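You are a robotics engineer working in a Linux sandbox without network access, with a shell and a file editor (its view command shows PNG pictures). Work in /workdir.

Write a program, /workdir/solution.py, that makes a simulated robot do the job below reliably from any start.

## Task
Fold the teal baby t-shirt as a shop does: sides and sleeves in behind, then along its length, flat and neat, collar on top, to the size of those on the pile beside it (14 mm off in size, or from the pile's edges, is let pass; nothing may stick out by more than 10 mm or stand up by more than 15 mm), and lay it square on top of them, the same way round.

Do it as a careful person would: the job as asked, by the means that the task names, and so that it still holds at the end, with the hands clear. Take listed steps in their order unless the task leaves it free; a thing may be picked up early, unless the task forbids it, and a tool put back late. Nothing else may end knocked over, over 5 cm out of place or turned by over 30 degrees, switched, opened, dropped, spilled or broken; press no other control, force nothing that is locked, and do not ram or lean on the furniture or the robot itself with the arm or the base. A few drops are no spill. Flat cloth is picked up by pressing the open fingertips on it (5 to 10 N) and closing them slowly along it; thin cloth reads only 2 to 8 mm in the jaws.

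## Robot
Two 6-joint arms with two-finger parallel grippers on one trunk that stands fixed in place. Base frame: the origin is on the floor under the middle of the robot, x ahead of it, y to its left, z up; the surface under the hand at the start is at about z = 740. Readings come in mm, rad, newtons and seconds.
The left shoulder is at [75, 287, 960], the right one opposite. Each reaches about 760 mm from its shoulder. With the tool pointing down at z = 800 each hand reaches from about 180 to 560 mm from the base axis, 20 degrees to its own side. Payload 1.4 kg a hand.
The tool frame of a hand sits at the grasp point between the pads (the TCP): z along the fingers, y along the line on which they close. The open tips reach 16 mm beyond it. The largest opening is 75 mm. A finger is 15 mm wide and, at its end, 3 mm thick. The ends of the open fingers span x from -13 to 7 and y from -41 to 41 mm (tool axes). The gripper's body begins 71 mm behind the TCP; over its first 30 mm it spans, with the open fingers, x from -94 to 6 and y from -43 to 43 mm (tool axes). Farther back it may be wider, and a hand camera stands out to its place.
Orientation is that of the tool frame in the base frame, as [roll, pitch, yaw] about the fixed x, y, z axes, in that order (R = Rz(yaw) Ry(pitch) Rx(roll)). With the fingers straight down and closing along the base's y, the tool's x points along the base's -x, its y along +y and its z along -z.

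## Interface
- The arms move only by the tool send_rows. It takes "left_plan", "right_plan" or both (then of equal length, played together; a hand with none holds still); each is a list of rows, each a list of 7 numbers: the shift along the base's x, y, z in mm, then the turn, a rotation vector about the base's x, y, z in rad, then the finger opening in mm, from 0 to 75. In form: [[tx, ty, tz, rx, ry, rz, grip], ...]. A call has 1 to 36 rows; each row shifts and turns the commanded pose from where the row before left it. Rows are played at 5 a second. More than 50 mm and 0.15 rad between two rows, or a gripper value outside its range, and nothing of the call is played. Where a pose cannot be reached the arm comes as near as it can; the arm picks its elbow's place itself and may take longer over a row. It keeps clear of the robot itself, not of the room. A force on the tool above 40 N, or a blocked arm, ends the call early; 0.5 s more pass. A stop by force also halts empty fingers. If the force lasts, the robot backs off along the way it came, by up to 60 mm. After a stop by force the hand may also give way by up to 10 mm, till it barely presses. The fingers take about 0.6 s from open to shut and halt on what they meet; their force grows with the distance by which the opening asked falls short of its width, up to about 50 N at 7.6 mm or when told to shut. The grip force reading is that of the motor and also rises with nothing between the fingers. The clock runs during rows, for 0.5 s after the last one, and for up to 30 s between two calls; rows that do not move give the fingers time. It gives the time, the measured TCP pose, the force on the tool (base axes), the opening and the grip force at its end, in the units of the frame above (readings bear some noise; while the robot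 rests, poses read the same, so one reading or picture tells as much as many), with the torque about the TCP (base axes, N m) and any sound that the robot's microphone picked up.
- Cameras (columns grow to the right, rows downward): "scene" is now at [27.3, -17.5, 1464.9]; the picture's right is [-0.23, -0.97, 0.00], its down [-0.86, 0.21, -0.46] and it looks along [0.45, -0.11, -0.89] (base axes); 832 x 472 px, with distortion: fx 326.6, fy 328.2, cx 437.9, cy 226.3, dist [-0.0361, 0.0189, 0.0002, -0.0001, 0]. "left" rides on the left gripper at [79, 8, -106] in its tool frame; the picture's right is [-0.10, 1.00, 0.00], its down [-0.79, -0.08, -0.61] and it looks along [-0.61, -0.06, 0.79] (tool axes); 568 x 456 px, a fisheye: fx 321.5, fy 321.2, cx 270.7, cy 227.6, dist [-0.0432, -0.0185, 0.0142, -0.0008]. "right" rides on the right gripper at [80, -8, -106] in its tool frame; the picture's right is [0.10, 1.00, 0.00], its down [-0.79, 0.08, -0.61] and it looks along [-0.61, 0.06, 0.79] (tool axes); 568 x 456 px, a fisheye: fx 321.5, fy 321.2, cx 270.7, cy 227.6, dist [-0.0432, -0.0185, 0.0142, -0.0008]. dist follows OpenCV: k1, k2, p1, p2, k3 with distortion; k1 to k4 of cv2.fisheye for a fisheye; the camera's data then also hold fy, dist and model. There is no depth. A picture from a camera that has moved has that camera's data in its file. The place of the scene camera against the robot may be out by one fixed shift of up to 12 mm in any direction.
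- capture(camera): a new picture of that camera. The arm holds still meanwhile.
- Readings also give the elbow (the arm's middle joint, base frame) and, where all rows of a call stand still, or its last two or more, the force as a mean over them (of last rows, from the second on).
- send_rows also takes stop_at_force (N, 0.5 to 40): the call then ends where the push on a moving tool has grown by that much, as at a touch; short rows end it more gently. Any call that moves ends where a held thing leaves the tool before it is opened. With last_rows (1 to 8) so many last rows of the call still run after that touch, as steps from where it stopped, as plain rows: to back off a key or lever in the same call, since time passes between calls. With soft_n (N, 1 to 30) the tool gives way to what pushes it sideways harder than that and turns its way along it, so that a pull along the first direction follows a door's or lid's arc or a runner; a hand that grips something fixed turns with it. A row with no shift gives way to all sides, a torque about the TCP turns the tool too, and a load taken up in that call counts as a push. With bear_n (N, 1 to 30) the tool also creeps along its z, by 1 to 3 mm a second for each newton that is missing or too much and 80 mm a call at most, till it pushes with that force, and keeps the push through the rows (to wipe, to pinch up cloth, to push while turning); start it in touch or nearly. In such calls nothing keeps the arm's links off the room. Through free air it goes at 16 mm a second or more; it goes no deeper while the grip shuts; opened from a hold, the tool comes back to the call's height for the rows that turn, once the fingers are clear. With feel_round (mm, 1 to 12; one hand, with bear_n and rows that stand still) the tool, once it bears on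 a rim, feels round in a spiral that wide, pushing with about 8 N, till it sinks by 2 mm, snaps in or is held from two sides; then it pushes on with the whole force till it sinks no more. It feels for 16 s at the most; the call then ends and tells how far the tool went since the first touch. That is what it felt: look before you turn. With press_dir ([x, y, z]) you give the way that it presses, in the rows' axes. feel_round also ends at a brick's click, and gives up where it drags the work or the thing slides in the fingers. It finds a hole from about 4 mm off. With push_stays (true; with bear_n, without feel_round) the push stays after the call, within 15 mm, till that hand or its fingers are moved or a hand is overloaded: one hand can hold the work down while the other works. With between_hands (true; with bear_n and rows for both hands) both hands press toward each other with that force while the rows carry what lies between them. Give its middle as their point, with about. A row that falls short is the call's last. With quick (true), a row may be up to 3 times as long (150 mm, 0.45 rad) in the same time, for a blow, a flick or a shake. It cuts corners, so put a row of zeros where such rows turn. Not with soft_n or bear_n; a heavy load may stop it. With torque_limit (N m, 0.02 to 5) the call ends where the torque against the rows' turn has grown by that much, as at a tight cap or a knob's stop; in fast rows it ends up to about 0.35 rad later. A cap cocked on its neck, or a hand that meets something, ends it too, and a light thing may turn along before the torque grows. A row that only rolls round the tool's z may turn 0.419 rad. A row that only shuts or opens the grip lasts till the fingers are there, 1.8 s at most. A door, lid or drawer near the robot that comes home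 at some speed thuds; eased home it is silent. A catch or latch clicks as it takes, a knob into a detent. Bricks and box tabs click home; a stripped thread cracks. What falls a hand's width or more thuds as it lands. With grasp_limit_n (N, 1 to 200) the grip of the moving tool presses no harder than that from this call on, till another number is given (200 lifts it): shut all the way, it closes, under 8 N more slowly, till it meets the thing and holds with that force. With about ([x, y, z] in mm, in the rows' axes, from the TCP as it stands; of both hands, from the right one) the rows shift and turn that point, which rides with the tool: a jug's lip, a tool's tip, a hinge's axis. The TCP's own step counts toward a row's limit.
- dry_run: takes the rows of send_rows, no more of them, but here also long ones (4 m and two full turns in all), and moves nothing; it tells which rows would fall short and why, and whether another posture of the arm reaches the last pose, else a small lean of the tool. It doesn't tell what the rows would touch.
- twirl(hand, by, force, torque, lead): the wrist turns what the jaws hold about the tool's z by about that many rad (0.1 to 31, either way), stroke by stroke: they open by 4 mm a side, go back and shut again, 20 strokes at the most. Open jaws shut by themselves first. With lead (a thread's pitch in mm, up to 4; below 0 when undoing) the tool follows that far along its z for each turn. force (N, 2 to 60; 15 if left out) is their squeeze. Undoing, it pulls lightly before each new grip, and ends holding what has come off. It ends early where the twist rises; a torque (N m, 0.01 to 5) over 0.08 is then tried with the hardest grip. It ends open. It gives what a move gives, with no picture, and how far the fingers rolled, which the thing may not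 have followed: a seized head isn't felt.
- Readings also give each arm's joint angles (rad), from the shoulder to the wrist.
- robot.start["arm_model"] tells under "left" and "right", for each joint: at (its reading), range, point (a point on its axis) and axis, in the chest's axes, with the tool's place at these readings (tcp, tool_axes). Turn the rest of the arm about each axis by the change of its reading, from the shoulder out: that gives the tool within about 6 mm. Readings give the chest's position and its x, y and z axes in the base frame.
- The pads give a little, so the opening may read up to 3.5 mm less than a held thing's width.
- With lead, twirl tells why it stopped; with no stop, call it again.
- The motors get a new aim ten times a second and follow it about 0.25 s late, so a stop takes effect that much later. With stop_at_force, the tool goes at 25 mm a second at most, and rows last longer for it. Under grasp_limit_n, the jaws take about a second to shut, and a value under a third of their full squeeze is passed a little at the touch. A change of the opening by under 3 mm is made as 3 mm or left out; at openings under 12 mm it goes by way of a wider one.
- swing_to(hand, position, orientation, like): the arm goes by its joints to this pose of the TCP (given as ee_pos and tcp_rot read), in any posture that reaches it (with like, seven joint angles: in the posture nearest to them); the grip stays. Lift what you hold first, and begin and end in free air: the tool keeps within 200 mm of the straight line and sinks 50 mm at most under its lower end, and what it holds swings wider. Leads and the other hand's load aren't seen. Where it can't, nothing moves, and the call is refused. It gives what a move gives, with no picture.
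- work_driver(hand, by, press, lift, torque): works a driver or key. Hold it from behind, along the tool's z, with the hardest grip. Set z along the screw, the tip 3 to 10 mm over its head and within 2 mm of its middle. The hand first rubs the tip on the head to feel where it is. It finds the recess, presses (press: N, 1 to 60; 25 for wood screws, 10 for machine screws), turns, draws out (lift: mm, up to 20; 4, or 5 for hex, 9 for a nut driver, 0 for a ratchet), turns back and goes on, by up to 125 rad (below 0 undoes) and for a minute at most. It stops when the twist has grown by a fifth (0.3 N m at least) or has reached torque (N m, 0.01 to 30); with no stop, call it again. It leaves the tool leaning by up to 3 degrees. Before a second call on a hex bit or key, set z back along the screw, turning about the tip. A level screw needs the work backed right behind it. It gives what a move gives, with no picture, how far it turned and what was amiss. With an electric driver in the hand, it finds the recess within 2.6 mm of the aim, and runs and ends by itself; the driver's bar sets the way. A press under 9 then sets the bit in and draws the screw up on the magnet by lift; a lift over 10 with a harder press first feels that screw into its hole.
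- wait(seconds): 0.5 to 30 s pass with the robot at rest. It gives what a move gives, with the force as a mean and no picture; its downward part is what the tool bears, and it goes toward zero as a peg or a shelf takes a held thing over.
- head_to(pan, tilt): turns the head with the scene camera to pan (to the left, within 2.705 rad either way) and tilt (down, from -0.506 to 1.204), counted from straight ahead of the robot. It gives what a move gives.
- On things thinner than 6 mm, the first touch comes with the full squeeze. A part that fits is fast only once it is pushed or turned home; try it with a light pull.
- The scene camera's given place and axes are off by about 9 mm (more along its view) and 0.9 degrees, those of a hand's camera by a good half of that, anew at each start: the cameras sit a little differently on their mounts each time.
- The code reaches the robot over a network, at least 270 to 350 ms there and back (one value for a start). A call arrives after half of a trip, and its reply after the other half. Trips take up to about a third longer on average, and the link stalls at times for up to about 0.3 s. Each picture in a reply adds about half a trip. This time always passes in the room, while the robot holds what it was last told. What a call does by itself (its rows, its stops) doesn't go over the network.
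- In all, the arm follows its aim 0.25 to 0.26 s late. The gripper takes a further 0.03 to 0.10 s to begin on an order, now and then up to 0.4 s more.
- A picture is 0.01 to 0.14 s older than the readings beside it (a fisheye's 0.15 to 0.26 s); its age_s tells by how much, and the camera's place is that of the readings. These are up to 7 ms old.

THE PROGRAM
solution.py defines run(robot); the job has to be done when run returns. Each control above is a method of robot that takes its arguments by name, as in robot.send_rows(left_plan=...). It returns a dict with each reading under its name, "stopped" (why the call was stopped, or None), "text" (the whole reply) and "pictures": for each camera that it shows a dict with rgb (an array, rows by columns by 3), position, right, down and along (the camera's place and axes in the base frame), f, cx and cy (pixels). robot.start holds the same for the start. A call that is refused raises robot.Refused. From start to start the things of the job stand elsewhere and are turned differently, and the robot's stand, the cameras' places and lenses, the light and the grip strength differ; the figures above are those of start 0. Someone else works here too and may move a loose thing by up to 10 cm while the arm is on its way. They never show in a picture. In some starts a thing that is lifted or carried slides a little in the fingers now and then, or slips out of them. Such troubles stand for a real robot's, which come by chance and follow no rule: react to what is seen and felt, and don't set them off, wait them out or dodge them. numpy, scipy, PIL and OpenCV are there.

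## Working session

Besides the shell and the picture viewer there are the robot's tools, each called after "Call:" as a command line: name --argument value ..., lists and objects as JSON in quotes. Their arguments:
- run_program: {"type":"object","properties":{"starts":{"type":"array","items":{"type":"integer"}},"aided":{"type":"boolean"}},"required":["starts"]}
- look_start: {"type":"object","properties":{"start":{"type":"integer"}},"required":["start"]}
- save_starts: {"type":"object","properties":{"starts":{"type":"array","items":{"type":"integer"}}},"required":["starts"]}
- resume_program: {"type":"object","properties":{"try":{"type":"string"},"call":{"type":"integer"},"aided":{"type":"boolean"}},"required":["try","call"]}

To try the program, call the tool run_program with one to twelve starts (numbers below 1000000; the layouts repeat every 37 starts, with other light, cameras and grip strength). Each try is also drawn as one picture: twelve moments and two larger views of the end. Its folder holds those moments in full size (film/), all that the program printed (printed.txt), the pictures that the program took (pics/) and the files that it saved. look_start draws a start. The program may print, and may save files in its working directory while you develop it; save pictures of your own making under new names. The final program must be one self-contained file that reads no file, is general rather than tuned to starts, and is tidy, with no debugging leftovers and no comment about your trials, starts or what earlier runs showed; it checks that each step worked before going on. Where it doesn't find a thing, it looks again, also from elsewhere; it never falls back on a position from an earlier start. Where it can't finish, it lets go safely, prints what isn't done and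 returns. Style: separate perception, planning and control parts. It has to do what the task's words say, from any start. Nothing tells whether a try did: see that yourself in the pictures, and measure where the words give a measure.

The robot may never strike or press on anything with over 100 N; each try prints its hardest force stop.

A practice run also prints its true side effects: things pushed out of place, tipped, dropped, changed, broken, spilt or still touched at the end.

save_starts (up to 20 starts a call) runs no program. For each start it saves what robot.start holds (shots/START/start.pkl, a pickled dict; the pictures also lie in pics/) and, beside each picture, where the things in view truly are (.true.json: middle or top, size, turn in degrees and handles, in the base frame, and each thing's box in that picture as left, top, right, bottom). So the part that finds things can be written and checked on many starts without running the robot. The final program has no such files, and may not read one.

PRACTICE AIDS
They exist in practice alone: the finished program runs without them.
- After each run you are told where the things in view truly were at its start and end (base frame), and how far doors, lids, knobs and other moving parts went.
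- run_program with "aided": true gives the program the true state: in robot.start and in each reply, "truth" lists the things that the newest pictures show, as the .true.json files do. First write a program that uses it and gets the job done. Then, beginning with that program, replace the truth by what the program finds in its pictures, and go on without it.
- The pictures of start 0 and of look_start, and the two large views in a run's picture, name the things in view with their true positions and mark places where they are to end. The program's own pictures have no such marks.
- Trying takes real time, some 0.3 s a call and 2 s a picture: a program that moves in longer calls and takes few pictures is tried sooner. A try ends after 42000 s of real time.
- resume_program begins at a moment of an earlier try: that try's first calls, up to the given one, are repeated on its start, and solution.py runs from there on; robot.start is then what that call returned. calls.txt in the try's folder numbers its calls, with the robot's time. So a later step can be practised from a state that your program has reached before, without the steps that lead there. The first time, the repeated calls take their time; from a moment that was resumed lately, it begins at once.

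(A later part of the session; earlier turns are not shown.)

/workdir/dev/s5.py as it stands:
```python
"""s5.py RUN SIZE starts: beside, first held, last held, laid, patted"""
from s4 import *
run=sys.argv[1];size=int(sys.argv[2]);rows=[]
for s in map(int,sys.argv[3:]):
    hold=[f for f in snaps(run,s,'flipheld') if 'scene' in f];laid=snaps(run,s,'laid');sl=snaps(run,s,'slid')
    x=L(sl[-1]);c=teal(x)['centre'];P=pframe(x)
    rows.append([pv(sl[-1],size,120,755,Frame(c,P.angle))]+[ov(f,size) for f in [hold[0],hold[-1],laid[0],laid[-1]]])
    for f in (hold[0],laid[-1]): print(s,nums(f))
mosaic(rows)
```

```bash
cd /workdir/dev; python3 s5.py 034 215 38 48 72 27 2 46 | grep -n "" | awk 'NR%2==0' | cut -c1-200
```

```text
2:38 c [-1.  0.] neck [90. 12.] corners [[96, -66], [54, 100], [-86, 59], [-63, -79]] top 817
4:48 c [4. 2.] neck [91. 10.] corners [[92, -68], [66, 97], [-81, 59], [-61, -78]] top 811
6:72 c [ 0. -3.] neck [91. 10.] corners [[101, -58], [57, 94], [-81, 55], [-62, -83]] top 813
8:27 c [-3. -2.] neck [84.  0.] corners [[-73, -76], [82, -78], [67, 91], [-79, 66]] top 812
10:2 c [-10.  -4.] neck [ 78. -14.] corners [[-92, -65], [65, -92], [70, 63], [-75, 72]] top 812
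12:46 c [ -5. -16.] neck [ 83. -18.] corners [[-79, -88], [85, -88], [69, 57], [-79, 53]] top 811
```

View /workdir/dev/m.png

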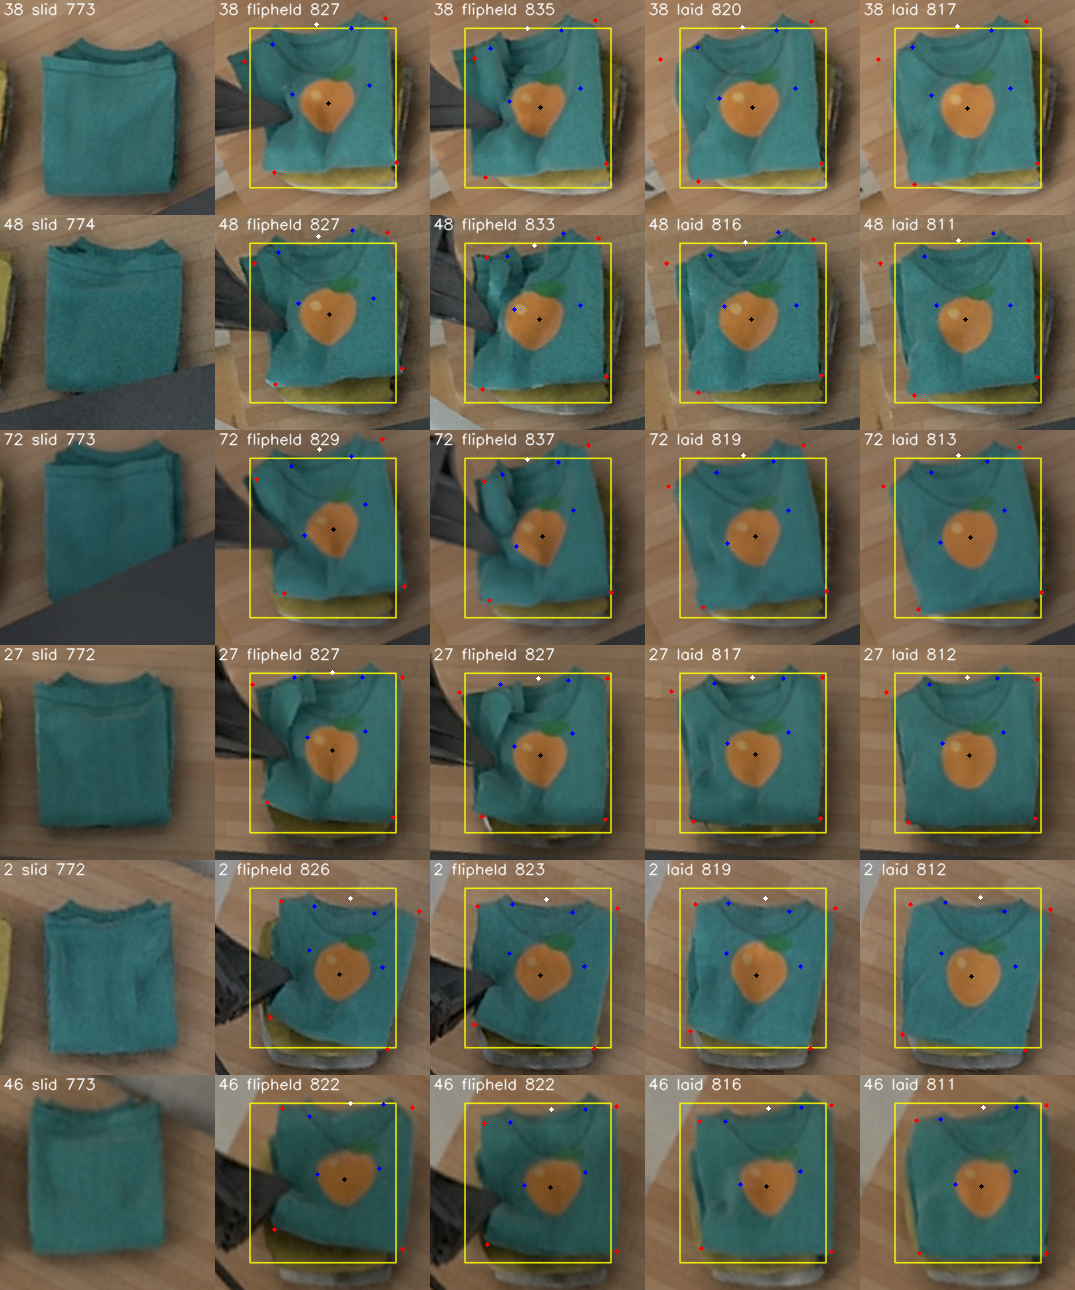

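```bash
cd /workdir/dev; wc -l *.py | tail -50; cat j_job.py
```

```text
    54 fit3.py
    35 fit4.py
    45 fitcol.py
    55 fitcol2.py
     8 fres.py
   286 j_job.py
    30 kin.py
    13 lib.py
   168 old_c_kin12.py
    62 old_d_plan12.py
   359 old_exp11.py
   359 old_exp12.py
   302 old_exp8.py
   348 old_exp9.py
    17 s2.py
    10 s3.py
    33 s4.py
     9 s5.py
    12 s6.py
    14 s7.py
     8 s8.py
     7 s9.py
    30 show.py
    46 six.py
    17 st.py
    13 summ.py
     9 t.py
    17 t10.py
    14 t11.py
    26 t12.py
    13 t2.py
    17 t3.py
    18 t4.py
    11 t5.py
     8 t6.py
    14 t7.py
    17 t8.py
    15 t9.py
     9 v.py
    23 x_cal.py
   359 x_exp.py
   394 x_pin.py
    38 x_probe.py
    52 x_probe2.py
    19 x_res.py
    43 x_turn.py
    52 z_dbg.py
     3 z_lay.py
    11 z_var.py
  5055 total


# ----------------------------------------------------------------------------------------------------- the job

class Job:
    """frame: where the shirt lies. shape: its outline in that frame when it was last seen whole."""

    def __init__(self, robot):
        self.arms, self.eyes = Arms(robot), Eyes(robot)
        self.frame, self.shape = Frame((0, 0), 0), SHIRT
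        self.crease = CREASE.copy()
        self.pile = self.size = None
        self.scoops = list(SCOOPS)

    def steps(self):
        return [("finding the shirt", self.survey),
                ("making room for the hands", self.make_room),
                ("folding in the left side", lambda: self.fold_side("left")),
                ("folding in the right side", lambda: self.fold_side("right")),
                ("folding the shirt along its length", self.fold_length),
                ("laying the shirt face up on the pile", self.lay_on_pile),
                ("patting the shirt flat and square", self.finish)]

    def attempt(self, step):
        for tries_left in (2, 1, 0):
            try:
                return step()
            except Again as reason:
                DBG.p('AGAIN', reason)  # DEV
                if not tries_left:
                    raise Trouble(reason) from reason
                self.arms.back_off()

    # Looking

    def locate(self, height=4):
        """Finds the shirt as it was last left, wherever it now lies."""
        DBG.tag = 'locate'  # DEV
        patch = self.eyes.shirt(height)
        fit = place_shape(self.shape, patch, self.frame.angle)
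        DBG.p('locate', self.frame.local(fit.frame.origin), fit.frame.angle / DEG, round(100 * fit.share))  # DEV
        if fit.share < 0.6:
            raise Trouble("the shirt does not lie as it should")
        self.frame, self.shape = fit.frame, fit.frame.local(patch.outline)
        return patch

    def follow(self, height, unchanged, guess=None, reach=25):
        """Follows the shirt by that part of its rim which has kept its shape, while the arms hide some of it."""
        patch, guess = self.eyes.shirt(height), guess or self.frame
        fit = match(self.shape, patch.rim(unchanged(*guess.local(patch.points).T)), guess, reach, 0.14)
        DBG.p('follow', DBG.tag, self.frame.local(fit.frame.origin), (fit.frame.angle - self.frame.angle) / DEG, round(100 * fit.share))  # DEV
        self.frame = fit.frame if fit.share > 0.6 else guess
        return patch

    def survey(self):
        """Finds the shirt and the table, and from the hands' pictures of the shirt where the hands really are."""
        arms, eyes = self.arms, self.eyes
        arms.park()
        DBG.tag = 'start'  # DEV
        frame, edges = eyes.flat_shirt()
        arms.room = Room(*edges, arms.room.errors, 30)
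        sightings = [eyes.sighting("scene")]
        DBG.tag = 'cal'  # DEV
        for hand in HANDS:
            for lookout in LOOKOUTS:
                path = plan_lookout(arms.room, hand, arms.aim, frame, lookout)
                if path and arms.play({hand: path[1:] + path[-1:] * 2}):
                    sightings.append(eyes.sighting(hand, arms.read(hand)))
            arms.park([hand])
        calibration, share = calibrate(sightings, frame)
        DBG.p('CALIBRATED', len(sightings), round(100 * share), *[e.turns / DEG for e in calibration.errors.values()])  # DEV
        if share < 0.85 or min(sum(s.camera == hand for s in sightings) for hand in HANDS) < 3:
            raise Again("the pictures of the shirt do not agree")
        eyes.calibration = calibration
        DBG.tag = 'start'  # DEV
        self.frame, edges = eyes.flat_shirt()
        arms.room = Room(*edges, calibration.errors)
        DBG.p('room', edges, self.frame.origin, self.frame.angle / DEG)  # DEV

    # Taking hold

    def take(self, grabs, attempts=3):
        """Each hand pinches, deeper each time, until its jaws read enough cloth."""
        arms, empty = self.arms, grabs
        arms.hover({h: grab.closing()[0] for h, grab in grabs.items()}, 26)
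        DBG.tag = 'hover'  # DEV
        if self.eyes.has_moved(is_teal):
            raise Again("the shirt has moved")
        for attempt in range(attempts):
            arms.pinch(empty)
            DBG.pinched(self, empty, attempt)  # DEV
            empty = {h: grab for h, grab in empty.items()
                     if not grab.cloth.holds * (1 - 0.15 * attempt) <= arms.opening(h) < 20}
            if not empty:
                return
            for grab in empty.values():
                grab.bite_deeper()
            arms.move({h: grab.letting_go(arms.aim[h]) for h, grab in empty.items()})
        raise NoHold("the fingers get no hold of the cloth")

    # Folding

    def fold_side(self, side):
        arms, k = self.arms, SIDE[side]
        self.locate()

        def other_side(u, v):
            return k * v < 45

        loose, holds = self.crease + [5, 8], side_holds(side, self.shape)
        if not holds:
            return
        paths = arms.plan(side_moves(side, self.frame, holds, loose), 28, 45)
        grabs = {h: Grab(self.frame.world(uv), -k * self.frame.v, paths[h][0].angles, self.frame.world(self.shape), SINGLE)
                 for h, uv in holds.items()}
        self.take(grabs)
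        DBG.tag = 'pinched'  # DEV
        self.follow(4, other_side)
        arms.carry(arms.plan(side_moves(side, self.frame, holds, loose, arms.aim), 24))
        DBG.tag = 'held'  # DEV
        before = self.frame
        excess = self.follow(4, other_side).crease(self.frame, side) - self.crease
        DBG.p('HELD', side, 'wish', self.crease, 'excess', excess, [arms.opening(h) for h in grabs])  # DEV
        arms.play(arms.plan(tightening_moves(side, before, self.frame, excess, {h: arms.aim[h] for h in holds}), 10))
        arms.release(grabs, 22, 22)
        DBG.tag = 'folded'  # DEV
        patch = self.follow(4, other_side)
        self.shape, crease = self.frame.local(patch.outline), patch.crease(self.frame, side)
        DBG.p('FOLDED', side, crease, 'max', (k * self.shape[:, 1]).max())  # DEV
        if (k * self.shape[:, 1]).max() > 110:
            raise Again("the side has not stayed folded")
        self.crease = np.clip(CREASE - np.nan_to_num(crease - CREASE), CREASE - 6, CREASE + 5)

    def slide(self, spots, shift, support=0.0):
        """Fingertips press on the cloth at these spots and take it along."""
        arms = self.arms
        arms.press_along({h: pressing_track(at_height(self.frame.world(uv), support + 5), self.frame.angle, shift)
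                          for h, uv in spots.items()}, 4)
        arms.park(spots)
        DBG.p('SLID', shift)  # DEV

    def make_room(self):
        """A hem close to the robot leaves the hands no room: the shirt is drawn away by its shoulders."""
        self.locate()
        too_near = min(NEAREST_HEM, self.arms.room.far - 395) - self.frame.world([[0, 70], [0, -70]])[:, 0].min()
        if too_near > 8:
            self.slide({h: (290, SIDE[h] * 85) for h in HANDS}, too_near * self.frame.u)

    def fold_length(self):
        """The hem is lifted, which draws the collar into reach, and laid over to it."""
        arms = self.arms
        patch = self.locate()
        frame = self.frame = match(STRIP, patch.rim(), self.frame, 20, 0.1).frame
        self.shape = frame.local(patch.outline)
        holds = hem_holds(self.shape)
        stances = arms.plan(hem_stances(frame, holds), hover=47)
        grabs = {h: Grab(frame.world(holds[h]), frame.u, stances[h][0].angles, frame.world(self.shape), HEM) for h in HANDS}
        self.take(grabs)
        holds = {h: frame.local(grab.spot) for h, grab in grabs.items()}
        back = frame.world([HEM.bite, 0])[0] - 255
        tops = {h: at_height(frame.world(uv + [-back, 2 * SIDE[h]]), 124) for h, uv in holds.items()}
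        arms.carry(arms.plan(end_lifts(frame, arms.aim, tops), 30))
        DBG.tag = 'drawn'  # DEV
        self.follow(4, lambda u, v: u > 200, Frame(frame.world([-back - 55, 0]), frame.angle), 50)
        goals = {h: HEM_GOAL + [-u, v + 4 * SIDE[h]] for h, (u, v) in holds.items()}
        run = HEM_GOAL[0] / 2 - HEM.bite
        arms.carry(arms.plan(end_lays(self.frame, arms.aim, goals, run, 0.9 * run, 15), 32, 20))
        arms.settle(HANDS)
        DBG.look(self, 'hemheld')  # DEV
        arms.release(grabs, 26, 22)
        self.check_packet()

    # Stacking

    def find_packet(self, support=0.0):
        DBG.tag = 'packet'  # DEV
        self.frame, self.shape = self.eyes.packet(support, self.frame.angle)
        self.size = np.ptp(self.shape, axis=0)
        DBG.p('PACKET', self.frame.origin, self.frame.angle / DEG, self.size)  # DEV

    def check_packet(self):
        self.find_packet()
        if abs(self.size - PILE_SIZE).max() > 35:
            raise (Again if self.size[0] > 320 else Trouble)("the shirt has not come out at the size of the pile")

    def bring_alongside(self):
        """Slides the folded shirt until it lies square beside the pile."""
        arms, hand, goal = self.arms, "left", beside(self.pile)
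        for slack in (1, 1.5, 2):
            DBG.p('ASTRAY', goal.local(self.frame.origin), (self.frame.angle - goal.angle) / DEG)  # DEV
            if (abs(goal.local(self.frame.origin)) < slack * np.array([4, 12])).all() \
                    and abs(goal.angle - self.frame.angle) < slack * 3 * DEG:
                return
            arms.press_along({hand: sliding_track(self.frame, goal)}, 4)
            arms.park([hand])
            DBG.tag = 'slid'  # DEV
            self.frame, self.shape = self.eyes.packet(0, goal.angle, self.shape)
        DBG.p('ASTRAY', goal.local(self.frame.origin), (self.frame.angle - goal.angle) / DEG)  # DEV
        if np.linalg.norm(goal.local(self.frame.origin)) > 30:
            raise Again("the folded shirt does not slide under the fingers")

    def lay_on_pile(self):
        arms, hand, scoop = self.arms, "left", self.scoops[0]
        DBG.tag = 'pile'  # DEV
        self.pile = self.eyes.pile()
        DBG.p('PILE', self.pile.origin, self.pile.angle / DEG)  # DEV
        self.find_packet()
        self.bring_alongside()
        packet = self.frame
        path = plan_roll(arms.room, arms.aim, packet, self.shape, self.pile, scoop)
        DBG.spare(arms.room, {hand: path}); DBG.p('ROLL', len(path), *[np.round((path[k].angles - [self.pile.angle, 0, 0]) / DEG) for k in (0, len(path) // 2, int(.66 * len(path)), -1)], np.ptp(self.shape[abs(self.shape[:, 0] - BALANCE) < 30, 1]))  # DEV
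        grab = Grab(packet.world(side_hold(self.shape, scoop)), packet.v, path[0].angles, packet.world(self.shape), scoop.cloth)
        try:
            self.take({hand: grab}, attempts=1)
            self.roll({hand: grab}, path)
        except NoHold:
            self.scoops = self.scoops[1:] or self.scoops
            raise
        self.square_up(hand, scoop)
        arms.release({hand: grab}, 30, scoop.depth + 2)

    def roll(self, grabs, path):
        """Lifts the held edge, and goes on over the pile only if no layer has dropped out of the jaws."""
        arms, (hand,), lifted = self.arms, grabs, int(0.3 * len(path))
        before = arms.opening(hand)
        arms.carry({hand: [arms.aim[hand]] + path[1:lifted + 1]})
        DBG.p('LIFTED', before, arms.opening(hand)); DBG.look(self, 'roll')  # DEV
        if arms.opening(hand) < min(0.7 * before, 4.5):
            arms.move({hand: path[lifted:0:-1] + [path[0].moved(6 * UP)]})
            arms.release(grabs, 30, 30)
            raise NoHold("a layer of the shirt slips out of the fingers")
        for share in (0.55, 0.72):  # DEV
            arms.carry({hand: path[lifted:int(share * len(path)) + 1]}); lifted = int(share * len(path)); DBG.look(self, 'roll')  # DEV
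        arms.carry({hand: path[lifted:]})

    def square_up(self, hand, scoop):
        arms, goal = self.arms, Frame(self.pile.world(HELD_GOAL.origin), self.pile.angle + HELD_GOAL.angle)
        for moves_left in (2, 1, 0):
            DBG.tag = 'flipheld'  # DEV
            lying = self.eyes.held_on_pile(goal, arms.aim[hand].tip, scoop.depth)
            DBG.p('HOLDING', lying.origin, lying.angle / DEG, goal.local(arms.aim[hand].tip), arms.opening(hand))  # DEV
            if not moves_left or (abs(lying.origin[0]) < 4.5 and lying.origin[1] > -3 and abs(lying.angle) < 3.5 * DEG):
                return
            arms.carry(arms.plan({hand: squaring_move(arms.aim[hand], goal, lying)}, 12))

    def error_on_pile(self):
        """Where the shirt lies in the pile's frame, and how it is turned against it."""
        DBG.tag = 'laid'  # DEV
        self.frame, self.shape = self.eyes.packet(PILE_TOP, self.pile.angle)
        self.size = np.ptp(self.shape, axis=0)
        DBG.p('LAID', self.pile.local(self.frame.origin), (self.frame.angle - self.pile.angle) / DEG, self.size)  # DEV
        return self.pile.local(self.frame.origin), self.frame.angle - self.pile.angle

    def finish(self):
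        arms, hand = self.arms, "left"
        if np.linalg.norm(self.error_on_pile()[0]) > 50:
            raise Trouble("the shirt does not lie on the pile")
        DBG.p('RESULT')  # DEV
        for uv in ((35, 38), (35, -38), (-55, -38), (-60, 42), (-25, 40)):
            spot = at_height(self.frame.world(uv), PILE_TOP + 11)
            arms.press_along({hand: pressing_track(spot, self.frame.angle, opening=45)}, 6)
        arms.park([hand])
        self.error_on_pile()
        seen = self.pile.local(self.frame.world(self.shape))
        off = max(abs(np.append(seen.max(0), -seen.min(0)) - np.tile(PILE_SIZE / 2, 2)).max(), abs(self.size - PILE_SIZE).max())
        DBG.p('FINAL', seen.min(0), seen.max(0), 'off', off)  # DEV
        DBG.end(self)  # DEV
        if off > 14:
            raise Trouble(f"it lies on the pile, but is {off:.0f} mm off the pile's size or edges")


def run(robot):
    DBG.begin(robot)  # DEV
    job = Job(robot)
    steps = job.steps()
    for done, (_, step) in enumerate(steps):
        try:
            job.attempt(step)
        except (Trouble, robot.Refused) as reason:
            DBG.p('GIVE UP', reason)  # DEV
            job.arms.back_off()
            print(f"Not done: {', '.join(name for name, _ in steps[done:])} ({reason}).")
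            return
        except Exception:  # DEV
            import traceback; DBG.p(traceback.format_exc()); print('crashed'); return  # DEV
    print("The shirt is folded and lies on the pile.")
```

```bash
cd /workdir/dev; cat d_plan.py
```

```text
# --------------------------------------------------------------------------------------- planning: the cloth

PARK = {"left": Pose([265, 420, 965], [30 * DEG, 0, 0], 40), "right": Pose([198, -220, 985], [0, 12 * DEG, 0], 40)}
CREASE = np.array([74.0, 73.0])  # from the shirt's middle to a side fold, near the hem and near the shoulder
CREASE_AT = (50.0, 280.0)
CUFF_HOLD, CORNER_HOLD = np.array([252.0, 184.0]), np.array([26.0, 117.0])
END_HOLD = 16.0  # in from the sides, where the hands hold an end of the shirt
HEM_GOAL = np.array([330.0, 3.0])  # where the hem comes to lie, from where it was
NEAREST_HEM = 246.0
PILE_GAP = 25.0  # between the pile and the folded shirt beside it
BALANCE = -11.0  # of the folded shirt, from its middle
LANDING = 6.0  # along the pile, where the roll is aimed
LEANING_ON = 8.0  # degrees by which the hand leans on in the roll, against the drag of the shirt's thick end
HELD_GOAL = Frame((6, -2), -2 * DEG)  # how the shirt is to lie on the pile while held: it settles from there
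# The way on which the folded shirt's right edge is rolled over: first from the foot of the pile, then from its right
# edge; leftward and up, in shares of the width that hangs from the hand, and the hand's tilt in degrees.
RISING = np.array([(-0.88, 0.47, 2), (-0.53, 0.71, -14), (-0.06, 0.81, -28), (0.26, 0.91, -38)])
SINKING = np.array([(0.38, 0.73, -44), (0.58, 0.73, -49), (0.77, 0.62, -53), (0.885, 0.45, -56), (0.96, 0.27, -58),
                    (0.985, 0.1, -58)])
TRAIL = 6.0

# bite: of the inner fingertip from the rim; gap: of the outer one; thick: the cloth under the lower one;
# holds: the least reading of a good pinch; force: with which the fingertips press.
Cloth = namedtuple("Cloth", "bite gap thick holds force")
SINGLE, HEM = Cloth(18, 9, 1.5, 1.0, 6), Cloth(21, 12, 1.5, 2.2, 6)
# Ways to scoop up the folded shirt's edge, each for the case that the one before has missed a layer.
# depth: how much of the edge gets into the jaws; by the rest of the bite the shirt is pushed away.
Scoop = namedtuple("Scoop", "cloth tilt depth")
SCOOPS = (Scoop(Cloth(38, 10, 0, 5.6, 6), 30, 27), Scoop(Cloth(45, 10, 0, 5.6, 6), 23, 34),
          Scoop(Cloth(50, 10, 0, 4.5, 6), 17, 43))

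# Poses from which a hand looks at the flat shirt: along it, to the hand's side, up; yaw, lean and tilt in degrees.
LOOKOUTS = ((30, 170, 90, -45, 0, 0), (60, 130, 90, -90, 0, -35), (170, 160, 100, -90, 5, 0), (110, 70, 80, 0, 0, -45),
            (0, 60, 110, -10, -5, 0), (40, -20, 75, 10, -5, 0), (10, -160, 100, 45, 0, 0))


def plan_lookout(room, hand, poses, frame, lookout):
    """The path of one hand to a lookout while the other stays, or None if there is no room for it."""
    u, v, height, *angles = np.multiply(lookout, [1, SIDE[hand], 1, SIDE[hand], 1, SIDE[hand]])
    goal = Pose(at_height(frame.world([u + max(265 - frame.origin[0], 0), v]), height), np.multiply(angles, DEG), 60)
    path = plan_moves(room, {hand: Move(poses[hand], goal, free_goal=(0.3, 0.3, 0.3), roam=45.0)}, still=poses)[hand]
    spare = room.spare_along({hand: path, other(hand): [poses[other(hand)]] * len(path)})
    return path if (spare > np.minimum(spare[:, :1], 0) - 4).all() else None


class Grab:
    """A pinch of an edge: the inner fingertip presses on the spot, the outer one sweeps in from beyond the rim."""

    def __init__(self, spot, inward, angles, outline, cloth):
        self.spot, self.cloth = np.array(spot, float), cloth
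        self.sense = np.sign(closing_line(angles) @ inward)
        self.yaw, self.lean, self.tilt = angles[0], angles[1], self.sense * angles[2]
        self.inward = level(self.sense * closing_line(angles))
        self.opening = 20.0
        while self.opening < min((cloth.bite + 28) / np.cos(self.tilt), 70) and any(
                cv2.pointPolygonTest(outline.astype(np.float32), self.spot + beside * heading(self.yaw) - (
                    self.opening + 1.5) * np.cos(self.tilt) * self.inward[:2], True) > -cloth.gap for beside in (-6, 0, 6)):
            self.opening += 1

    def closing(self):
        low = self.cloth.thick + 4 * abs(np.sin(self.lean))
        return [Pose(at_height(self.spot, low + (grip / 2 + 2) * abs(np.sin(self.tilt)))
                     - self.inward * (grip / 2 + 1.5 + 0.1 * (self.opening - grip)) * np.cos(self.tilt),
                     [self.yaw, self.lean, self.sense * self.tilt], grip)
                for grip in np.linspace(self.opening, 0, int(self.opening / 5.2) + 1)]

    def letting_go(self, pose):
        """From a pinch that has missed, back up to where the next one begins."""
        start = self.closing()[0]
        return [pose.toward(start, 0.4).moved(8 * UP), start.moved(12 * UP), start.moved(20 * UP)]

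    def bite_deeper(self):
        self.spot += 3 * self.inward[:2]
        self.opening = min(self.opening + 4, 75)
        self.tilt -= 3 * DEG * (self.cloth is SINGLE)


def reflect(point, a, b):
    along, d = unit(np.subtract(b, a)), np.subtract(point, a)
    return a + 2 * (d @ along) * along - d


def fold_way(here, flat, goal, height, fullness=1.6):
    """The way of a held edge over its fold line, from here on: short of taut, so that the rest is not dragged."""
    s = np.linspace(-1, 1, 81)[:, None]
    power = np.where(s < 0, 1.4, fullness)
    way = flat + (s + 1) / 2 * (goal - flat) + height * (1 - abs(s) ** power) ** (1 / power) * UP
    return np.vstack([here, way[np.argmin(np.linalg.norm(way - here, axis=1)) + 3:]])


def side_holds(side, shape):
    """Where the hands hold one side of the shirt: at the cuff and near the hem, as far as these still lie out."""
    k, holds = SIDE[side], {}
    for hand, uv, part in ((side, CUFF_HOLD, shape[:, 0] > 150), (other(side), CORNER_HOLD, shape[:, 0] < 50)):
        outermost = max(shape[part], key=lambda point: k * point[1])
        if cv2.pointPolygonTest(shape.astype(np.float32), uv * [1, k], True) > 5:
            holds[hand] = uv * [1, k]
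        elif k * outermost[1] > 105:
            holds[hand] = outermost - [0, k * SINGLE.bite]
    return holds


def side_moves(side, frame, holds, crease, held=None):
    """The hands take one side over the crease: from where they hold it, or else from where they should."""
    k, moves = SIDE[side], {}
    for hand, uv in holds.items():
        end = reflect(uv, *np.transpose([CREASE_AT, k * crease]))
        flat = at_height(frame.world(uv), 0)
        goal = at_height(frame.world(end), 16 + 3 * (hand != side or side == "right"))
        yaw, turn = (20 * DEG, 0.15) if hand == side else (25 * DEG, 0.35)
        start = held[hand] if held else Pose(flat, [frame.angle + k * yaw, 0, 0], 0)
        moves[hand] = Move(start, Pose(goal, [2 * frame.angle - start.angles[0], 0, k * 18 * DEG], 0),
                           (0, 0, 0) if held else (turn, 0.35, 0), (turn, 0.4, 0.3), sweep=0 if held else 17 * k,
                           way=fold_way(start.tip, flat, goal, 0.42 * np.linalg.norm(uv - end)),
                           yawing=sorted((-k * 40 * DEG, k * np.pi)))
    return moves


def tightening_moves(side, before, frame, excess, held):
    """The held side follows the shirt along its length, and is drawn on by twice what its crease lies too far out."""
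    excess, moves = np.nan_to_num(np.where(np.isnan(excess), excess[::-1], excess)) + 2, {}
    for hand, pose in held.items():
        pull = np.clip(excess[int(hand == side)], -2, 12)
        shift = frame.turned([(before.local(pose.tip) - frame.local(pose.tip))[0], -2 * SIDE[side] * pull])
        moves[hand] = Move(pose, pose.moved(level(shift)), free_goal=(0.1, 0.2, 0.15))
    return moves


def end_angles(hand, frame, tilt):
    """A hand at an end of the shirt closes along it and leans in from its own side. tilt: the nearer finger lower."""
    return np.array([frame.angle - SIDE[hand] * 90 * DEG, 30 * DEG, SIDE[hand] * tilt * DEG])


def hem_holds(shape):
    """Where the hands hold the corners of a shape's nearer end."""
    holds, (u, v) = {}, shape.T
    for hand, k in SIDE.items():
        across = np.median(k * v[(abs(u.min() + 45 - u) < 15) & (k * v > 30)]) - END_HOLD
        holds[hand] = np.array([u[abs(k * v - across) < 5].min() + HEM.bite, k * across])
    return holds


def hem_stances(frame, holds):
    poses = {h: Pose(at_height(frame.world(uv), 0), end_angles(h, frame, 4), 0) for h, uv in holds.items()}
    return {h: Move(p, p, (0.12, 0.12, 0), (0.12, 0.12, 0), sweep=-18 * SIDE[h]) for h, p in poses.items()}


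def end_lifts(frame, held, tops):
    """The held end goes up to where the hands point down."""
    return {h: Move(pose, Pose(tops[h], end_angles(h, frame, 0), 0), free_goal=(0.15, 0.2, 0.3),
                    way=[pose.tip, pose.tip + 25 * UP, tops[h]]) for h, pose in held.items()}


def end_lays(frame, held, goals, run, height, tilt):
    """The held end comes down at its goals, on an arch whose top lies run before them."""
    moves = {}
    for hand, uv in goals.items():
        goal = at_height(frame.world(uv), 29)
        way = fold_way(held[hand].tip, at_height(frame.world(uv - [2 * run, 0]), 0), goal, height)
        moves[hand] = Move(held[hand], Pose(goal, end_angles(hand, frame, -tilt), 0), free_goal=(0.15, 0.2, 0.4), way=way)
    return moves


def pressing_track(spot, yaw, shift=(0, 0), opening=72):
    """Both fingertips stay on the cloth, so the hand keeps its angles. The soft arm trails its aim, which goes on."""
    goal = spot + level(np.add(shift, TRAIL * unit(shift)))
    return Track([spot, goal], [(yaw, 0, 0)] * 2, [(0.4, 0, 0), (0, 0.3, 0)], opening)


def beside(pile):
    return Frame(pile.world([LANDING, -PILE_SIZE[1] - PILE_GAP]), pile.angle)


def sliding_track(packet, goal):
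    """Two fingertips take the folded shirt to its goal. The last stretch runs to the left, so that the soft arm trails
    its aim in a known way."""
    spot, turn = np.array([BALANCE, 0]), 1.065 * (goal.angle - packet.angle)
    way = [packet.world(spot), goal.world(spot - [0, 45]), goal.world(spot + [0, TRAIL])]
    angles = [(goal.angle - share * turn, 0, 0) for share in (1, 0.1, 0)]
    return Track([at_height(xy, 5) for xy in way], angles, [(0.15, 0, 0), (0, 0.3, 0)], 72)


def side_hold(shape, scoop):
    """Where the hand holds the folded shirt: at its right edge, where it balances."""
    return np.array([BALANCE, shape[abs(shape[:, 0] - BALANCE) < 12, 1].min() + scoop.cloth.bite])


def plan_roll(room, poses, packet, shape, pile, scoop):
    """The folded shirt's right edge is rolled over to the pile's left edge. Its other edge stays on the table until
    the shirt leans, which keeps the folds shut, and slides onto the pile while the hand bears most of the weight.
    It then hangs as askew as the hand was turned at the scoop and has leant on since, so the one makes up for the other."""
    width = np.clip(np.ptp(shape[abs(shape[:, 0] - BALANCE) < 30, 1]), 148, 168)
    v, z = np.vstack([RISING[:, :2] * (width - scoop.depth) - [PILE_SIZE[1] / 2 + 15, PILE_TOP],
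                      SINKING[:, :2] * (width - scoop.depth) - [width / 2, 0]]).T
    astray = np.interp(v, (-105, 20), (1, 0))[:, None] * beside(pile).local(packet.origin)
    places = pile.world(np.column_stack([np.full_like(v, LANDING + BALANCE), v]) + astray)
    way = ([at_height(packet.world(side_hold(shape, scoop) + [0, on]), up) for on, up in ((0, 4), (3, 24))]
           + [at_height(xy, PILE_TOP + up) for xy, up in zip(places, z)])
    tilts = np.concatenate([[scoop.tilt, scoop.tilt - 6], RISING[:, 2], SINKING[:, 2]])[:, None]
    early, late = np.interp(tilts, (-28, scoop.tilt), (0, 1)), np.interp(tilts, (-58, -44), (1, 0))
    middle = 1 - early - late
    angles = ((pile.angle + early * (packet.angle - pile.angle)) * [1, 0, 0]
              + (tilts * UP + [0, 22, 0] - early * [0, LEANING_ON, 0]) * DEG)
    changes = [(0, 18, 0), early * [6, 6, 0], early * [3, -3, 0] / 2, early * [0, 0, 2], late * [15, -18, 0],
               late * [0, 0, 8], late * [4, 4, 0], middle * [0, 0, 12], middle * [8, 0, 0]]
    track = Track(way, angles, [np.multiply(change, DEG) for change in changes], 0, sweep=-0.65 * scoop.cloth.bite)
    return plan_moves(room, {"left": track}, 26, 53, poses, 24)["left"]


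def squaring_move(held, goal, lying):
    """The held edge goes to where it belongs, and draws the shirt after it. It cannot push it to the right.
    lying: how the shirt lies in the frame of its goal."""
    hold = goal.local(held.tip)
    shift = np.clip(1.1 * (lying.local(hold) - hold), (-25, 1), (25, 30))
    end = Pose(held.tip + level(goal.turned(shift)), held.angles - [np.clip(1.2 * lying.angle, -0.25, 0.25), 0, 0], 0)
    return Move(held, end, free_goal=(0.03, 0.1, 0.2), way=[held.tip, held.tip + 16 * UP, end.tip + 16 * UP, end.tip])


def release_moves(grab, pose, opening, out):
    """The jaws open without lifting the cloth's edge, then sweep outward over it and rise."""
    across = grab.sense * pose.axes[:, 1]
    outward = unit(level(across))
    opens = [pose.moved(-across * (grip - 4) / 2 + outward * shift, grip)
             for grip, shift in ((0.55 * opening, 0.18 * opening), (opening, 0.4 * opening))]
    way = [opens[-1].tip + a * outward + b * UP for a, b in ((0, 0), (0.75 * out, 3), (out, 14), (out - 6, 42))]
    return opens, Move(opens[-1], Pose(way[-1], pose.angles * [1, 1, 0.7], opening), free_goal=(0.1, 0.3, 0.5), way=way)
```

```bash
cd /workdir/dev; cat e_ctl.py; cat z_dbg.py z_var.py
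```

```text
# ----------------------------------------------------------------------------------------------------- control

class Arms:
    """Plays paths of real poses. command: what the robot was last told, in terms of its own readings."""

    def __init__(self, robot):
        self.robot, self.reading = robot, robot.start
        self.room = Room(900, -600, Calibration().errors)
        self.command = {h: self.read(h) for h in HANDS}
        DBG.arms = self  # DEV

    def real(self, hand, pose):
        return convert(self.room.errors[hand].real, [pose])[0]

    @property
    def aim(self):
        return {h: self.real(h, pose) for h, pose in self.command.items()}

    def read(self, hand):
        axes = Rotation.from_euler("xyz", self.reading[hand + "_tcp_rot"]).as_matrix()
        return Pose(self.reading[hand + "_ee_pos"] + axes @ TIP, tool_angles(axes), min(75.0, self.opening(hand)))

    def opening(self, hand):
        return float(self.reading[hand + "_opening"])

    def plan(self, moves, step=42.0, hover=0.0):
        return DBG.spare(self.room, plan_moves(self.room, moves, step, hover, self.aim))  # DEV
        return plan_moves(self.room, moves, step, hover, self.aim)

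    def route(self, goals, starts=None):
        """Free paths to these poses, clear of the room and of the other arm."""
        paths = self.plan({h: Move((starts or self.aim)[h], goal, roam=45.0) for h, goal in goals.items()})
        return {h: path[1:] for h, path in paths.items()}

    def play(self, paths, **options):
        """True if all rows were played; otherwise the aims are set to where the hands are."""
        dense = {h: [self.aim[h]] for h in paths}
        for k in range(max(len(path) for path in paths.values())):
            goals = {h: path[min(k, len(path) - 1)] for h, path in paths.items()}
            count = max(len(line(dense[h][-1], goal)) for h, goal in goals.items())
            for h, goal in goals.items():
                dense[h] += line(dense[h][-1], goal, least=count)
        told = {h: [self.command[h]] + convert(self.room.errors[h].read, path[1:]) for h, path in dense.items()}
        rows = {h: [[*(b.tcp - a.tcp), *turn_between(a.axes, b.axes), float(np.clip(b.grip, 0, 75))]
                    for a, b in zip(path, path[1:])] for h, path in told.items()}
        for first in range(0, len(next(iter(rows.values()))), 36):
            plans = {h + "_plan": np.array(r[first:first + 36]).tolist() for h, r in rows.items()}
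            self.reading = self.robot.send_rows(**plans, **options)
            for h, path in told.items():
                self.command[h] = path[min(first + 36, len(path) - 1)]
            DBG.call(self, dense, options)  # DEV
            if self.reading["stopped"] or "out of reach" in self.reading["text"]:
                for h in paths:
                    self.command[h] = self.read(h).moved(grip=self.command[h].grip)
                return False
        return True

    def move(self, paths):
        if not self.play(paths):
            raise Again("a hand was stopped on its way")

    def bear(self, paths, force):
        """Plays the paths with the fingertips pressing down."""
        played = self.play(paths, bear_n=force, press_dir=[0, 0, -1])
        for h in paths:
            self.command[h] = self.command[h].moved((self.read(h).tip[2] - 6 * played - self.command[h].tip[2]) * UP)
        return played

    def park(self, hands=HANDS, rise=0.0):
        lifted = {h: self.aim[h].moved(rise * UP) for h in hands}
        way = self.route({h: PARK[h] for h in hands}, lifted)
        self.move({h: [lifted[h]] * (rise > 0) + way[h] for h in hands})

    def back_off(self):
        """Opens the hands where they are and takes them out of the way."""
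        low = [h for h in HANDS if self.aim[h].tip[2] < TABLE_Z + 150]
        self.play({h: [self.aim[h].moved(6 * UP, max(self.aim[h].grip, 24))] * 3 for h in HANDS})
        if low:
            self.play({h: line(self.aim[h], self.aim[h].moved(45 * UP), 15) for h in low})
        self.play(self.route(PARK))

    def hover(self, poses, height):
        way = self.route({h: p.moved((height + 16) * UP) for h, p in poses.items()})
        self.move({h: way[h] + [p.moved(height * UP)] for h, p in poses.items()})

    def touch(self, hand, pose):
        """Feels down for the table, on which the hand should stand in this pose, and sets its known height right.
        A hand that leans far skids rather than presses; then it is set down anew, more lightly."""
        force = 9 if pose.angles[1] > 31 * DEG and abs(pose.angles[2]) < 15 * DEG else 12
        for _ in range(3):
            start = self.aim[hand]
            met = not self.play({hand: line(start, pose.moved(-18 * UP), 1.5)}, stop_at_force=force)
            off = self.real(hand, self.read(hand)).tip - pose.tip
            DBG.p('touch', hand, met, off[2], 'skid', np.hypot(*off[:2]), force)  # DEV
            if not met or np.hypot(*off[:2]) > 9:
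                self.move({hand: [self.aim[hand].moved(z * UP) for z in (20, 45, 40)]})
                self.command[hand] = self.read(hand).moved(grip=pose.grip)
                self.move({hand: [pose.moved(z * UP) for z in (20, 15, 12, 10)]})
                force = 6
            elif start.tip[2] - self.aim[hand].tip[2] > 2:
                self.room.errors[hand].shift -= np.clip(off[2], -8, 8) * UP
                return

    def pinch(self, grabs):
        """Sets the open fingertips on the cloth, presses, and closes them along it."""
        closing = {h: grab.closing() for h, grab in grabs.items()}
        self.move({h: [poses[0].moved(z * UP) for z in (20, 15, 12, 10)] for h, poses in closing.items()})
        for hand, poses in closing.items():
            self.touch(hand, poses[0])
        paths = {h: poses[:1] * 3 + poses + [poses[-1].moved(0.3 * grabs[h].inward)] for h, poses in closing.items()}
        force = max(grab.cloth.force for grab in grabs.values())
        if not self.bear(paths, force):
            self.bear({h: [p for p in path if p.grip <= self.opening(h)] + path[-1:] for h, path in paths.items()}, force)

    def carry(self, paths):
        """Moves held cloth. If a hold is lost before most of the way is done, the cloth is laid back."""
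        if self.play({h: path[1:] + path[-1:] for h, path in paths.items()}):
            if all(self.opening(h) > 0.5 for h in paths):
                return
        hand, path = next(iter(paths.items()))
        done = int(np.argmin([np.linalg.norm(p.tip - self.aim[hand].tip) for p in path]))
        DBG.p('CARRY STOPPED', done, len(path))  # DEV
        if done > 0.7 * len(path):
            self.play({h: path[done:] for h, path in paths.items()})
            return
        self.play({h: path[done::-1] for h, path in paths.items()})
        raise Again("the cloth slipped out of the fingers")

    def settle(self, hands):
        """The soft joints stop short of their aim: it is set on by as much."""
        lags = {h: self.aim[h].tip - self.real(h, self.read(h)).tip for h in hands}
        paths = {h: [self.aim[h].moved(np.clip(lag, -10, 10))] * 2 for h, lag in lags.items() if np.linalg.norm(lag) > 4}
        if paths:
            self.play(paths)

    def release(self, grabs, opening, out):
        steps = {h: release_moves(grab, self.aim[h], opening, out) for h, grab in grabs.items()}
        away = self.plan({h: move for h, (_, move) in steps.items()}, 14)
        way = self.route({h: PARK[h] for h in grabs}, {h: away[h][-1] for h in grabs})
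        if not self.play({h: steps[h][0] + away[h][1:] + way[h] for h in grabs}):
            self.back_off()

    def press_along(self, tracks, force):
        """Sets the fingertips on the cloth, takes it along the tracks and rises from it."""
        paths = self.plan(tracks, 13, 40)
        way = self.route({h: path[0].moved(50 * UP) for h, path in paths.items()})
        self.move({h: way[h] + [path[0].moved(z * UP) for z in (30, 15, 5)] for h, path in paths.items()})
        self.bear({h: path[:1] * 5 + path[1:] + path[-1:] for h, path in paths.items()}, force)
        self.move({h: [self.aim[h].moved(z * UP) for z in (25, 50)] for h in paths})


class Dbg:
    def __init__(s):
        s.f = open('log.txt', 'w'); s.t0 = time.time(); s.n = 0; s.arms = None; s.tag = ''; s.calls = 0
    def p(s, *a):
        print(*[np.round(x, 1) if isinstance(x, (np.ndarray, float)) else x for x in a], file=s.f, flush=True)
    def begin(s, robot):
        if 'VARY' in globals(): VARY(robot)
    def call(s, arms, paths, options):
        r = arms.reading
        out = '  t%.1f w%.0f n%d %s' % (r['time_s'], time.time() - s.t0, max(map(len, paths.values())), ','.join(options)[:4])
        for h in paths:
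            m = arms.real(h, arms.read(h)); a = arms.aim[h]
            out += ' |%s tip %s err %s r%s F %s op %.1f' % (h[0], m.tip.round(0), (m.tip - a.tip).round(1), (turn_between(a.axes, m.axes) / DEG).round(0), np.round(r[h + '_force']), arms.opening(h))
        stop = r['stopped'] or ''
        print(out.replace('. ', ' ').replace('.]', ']').replace('  ', ' '), 'touch' if 'as much as was asked' in stop else stop and 'STOP ' + stop, file=s.f, flush=True)
        extra = [l for l in r['text'].split('\n') if 'reach' in l]
        if extra: s.p('   REACH', str(extra)[:300])
    def spare(s, room, paths):
        a = room.spare({h: (np.array([q.tip for q in p]), np.array([q.angles for q in p])) for h, p in paths.items()})
        i, j = np.unravel_index(a.argmin(), a.shape)
        names = [h[0] + n for h in paths for n in ('Reach', 'Furn', 'Table', 'Body', 'Fold')] + ['AA', 'AA', 'HH']
        if a.min() < 1: s.p('   SPARE', round(a.min()), names[i], '%d/%d' % (j, a.shape[1]), s.tag)
        return paths
    def snap(s, robot, cam):
        import pickle
        r = robot.capture(camera=cam); s.n += 1
        with open('snap_%02d_%s_%s.pkl' % (s.n, s.tag, cam), 'wb') as f:
            pickle.dump(dict(pic=r['pictures'][cam], truth=r.get('truth'), reading={k: v for k, v in (s.arms.reading if s.arms else {}).items() if k not in ('pictures', 'text', 'truth')}), f)
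        t = {x['name'].split()[x['name'].startswith('folded')]: x for x in r.get('truth') or []}
        s.last = t.get('teal')
        if cam == 'scene' and 'teal' in t and 'yellow' in t:
            s.p('   TRUE', s.tag, str([t['teal'].get(k) for k in ('centre', 'top_z', 'neck')]).replace('.0', ''), 'pile', str(t['yellow']['centre'][:2] + [t['yellow']['yaw'] + 90]).replace('.0', ''))
        return r
    def look(s, job, tag, cam='scene'):
        s.tag = tag; s.snap(job.arms.robot, cam)
    def pinched(s, job, grabs, attempt):
        for h, g in grabs.items():
            s.p('PINCH', h, attempt, job.arms.opening(h), 'yaw', round(g.yaw / DEG), 'lean', round(g.lean / DEG), 'tilt', round(g.tilt / DEG), 'open', g.opening, 'z', job.arms.real(h, job.arms.read(h)).tip[2] - TABLE_Z)
            if job.arms.opening(h) < g.cloth.holds or g.cloth.bite > 30: s.look(job, 'shut', h)
    def end(s, job):
        arms, P = job.arms, job.pile
        if not job.arms.robot.start.get('truth'): return
        p = Pose(at_height(P.origin - 60 * P.v - 390 * heading(66 * DEG), 90), [66 * DEG, 32 * DEG, 0], 75)
        p.tip[0] = max(p.tip[0], 260)
        path = arms.plan({'right': Move(arms.aim['right'], p, free_goal=(.2, .2, .2), roam=45)})
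        if arms.room.spare({'right': (np.array([q.tip for q in path['right']]), np.array([q.angles for q in path['right']]))}).min() > 0:
            arms.play({'right': path['right'][1:]}); s.look(job, 'side', 'right')


DBG = Dbg()


LAYOUTS = {0: [453, -36], 1: [377, 37], 2: [362, -51], 3: [417, 7], 4: [396, -8], 5: [533, 102], 6: [424, 41], 7: [437, 53], 8: [411, 52], 9: [362, 3], 10: [418, 49], 11: [364, -22], 12: [466, 46], 13: [462, -11], 14: [460, -58], 15: [456, -61], 16: [465, 84], 17: [420, -5], 18: [423, 45], 19: [435, 55], 20: [497, 29], 21: [435, -53], 22: [381, -70], 23: [533, 48], 24: [488, 102], 25: [511, -9], 26: [444, 42], 27: [362, -53], 28: [403, 0], 29: [417, -7], 30: [522, 39], 31: [395, -51], 32: [389, 5], 33: [457, -99], 34: [455, -63], 35: [361, -45], 36: [455, 48]}


def VARY(robot):
    global SCOOPS
    c = [t for t in robot.start['truth'] if 'teal' in t['name']][0]['centre'][:2]
    i = min(LAYOUTS, key=lambda k: np.hypot(*np.subtract(LAYOUTS[k], c)))
    if i in (30, 2, 1, 35, 18, 26, 27): SCOOPS = SCOOPS[1:]
    DBG.p('VARY', i, SCOOPS[0])
```

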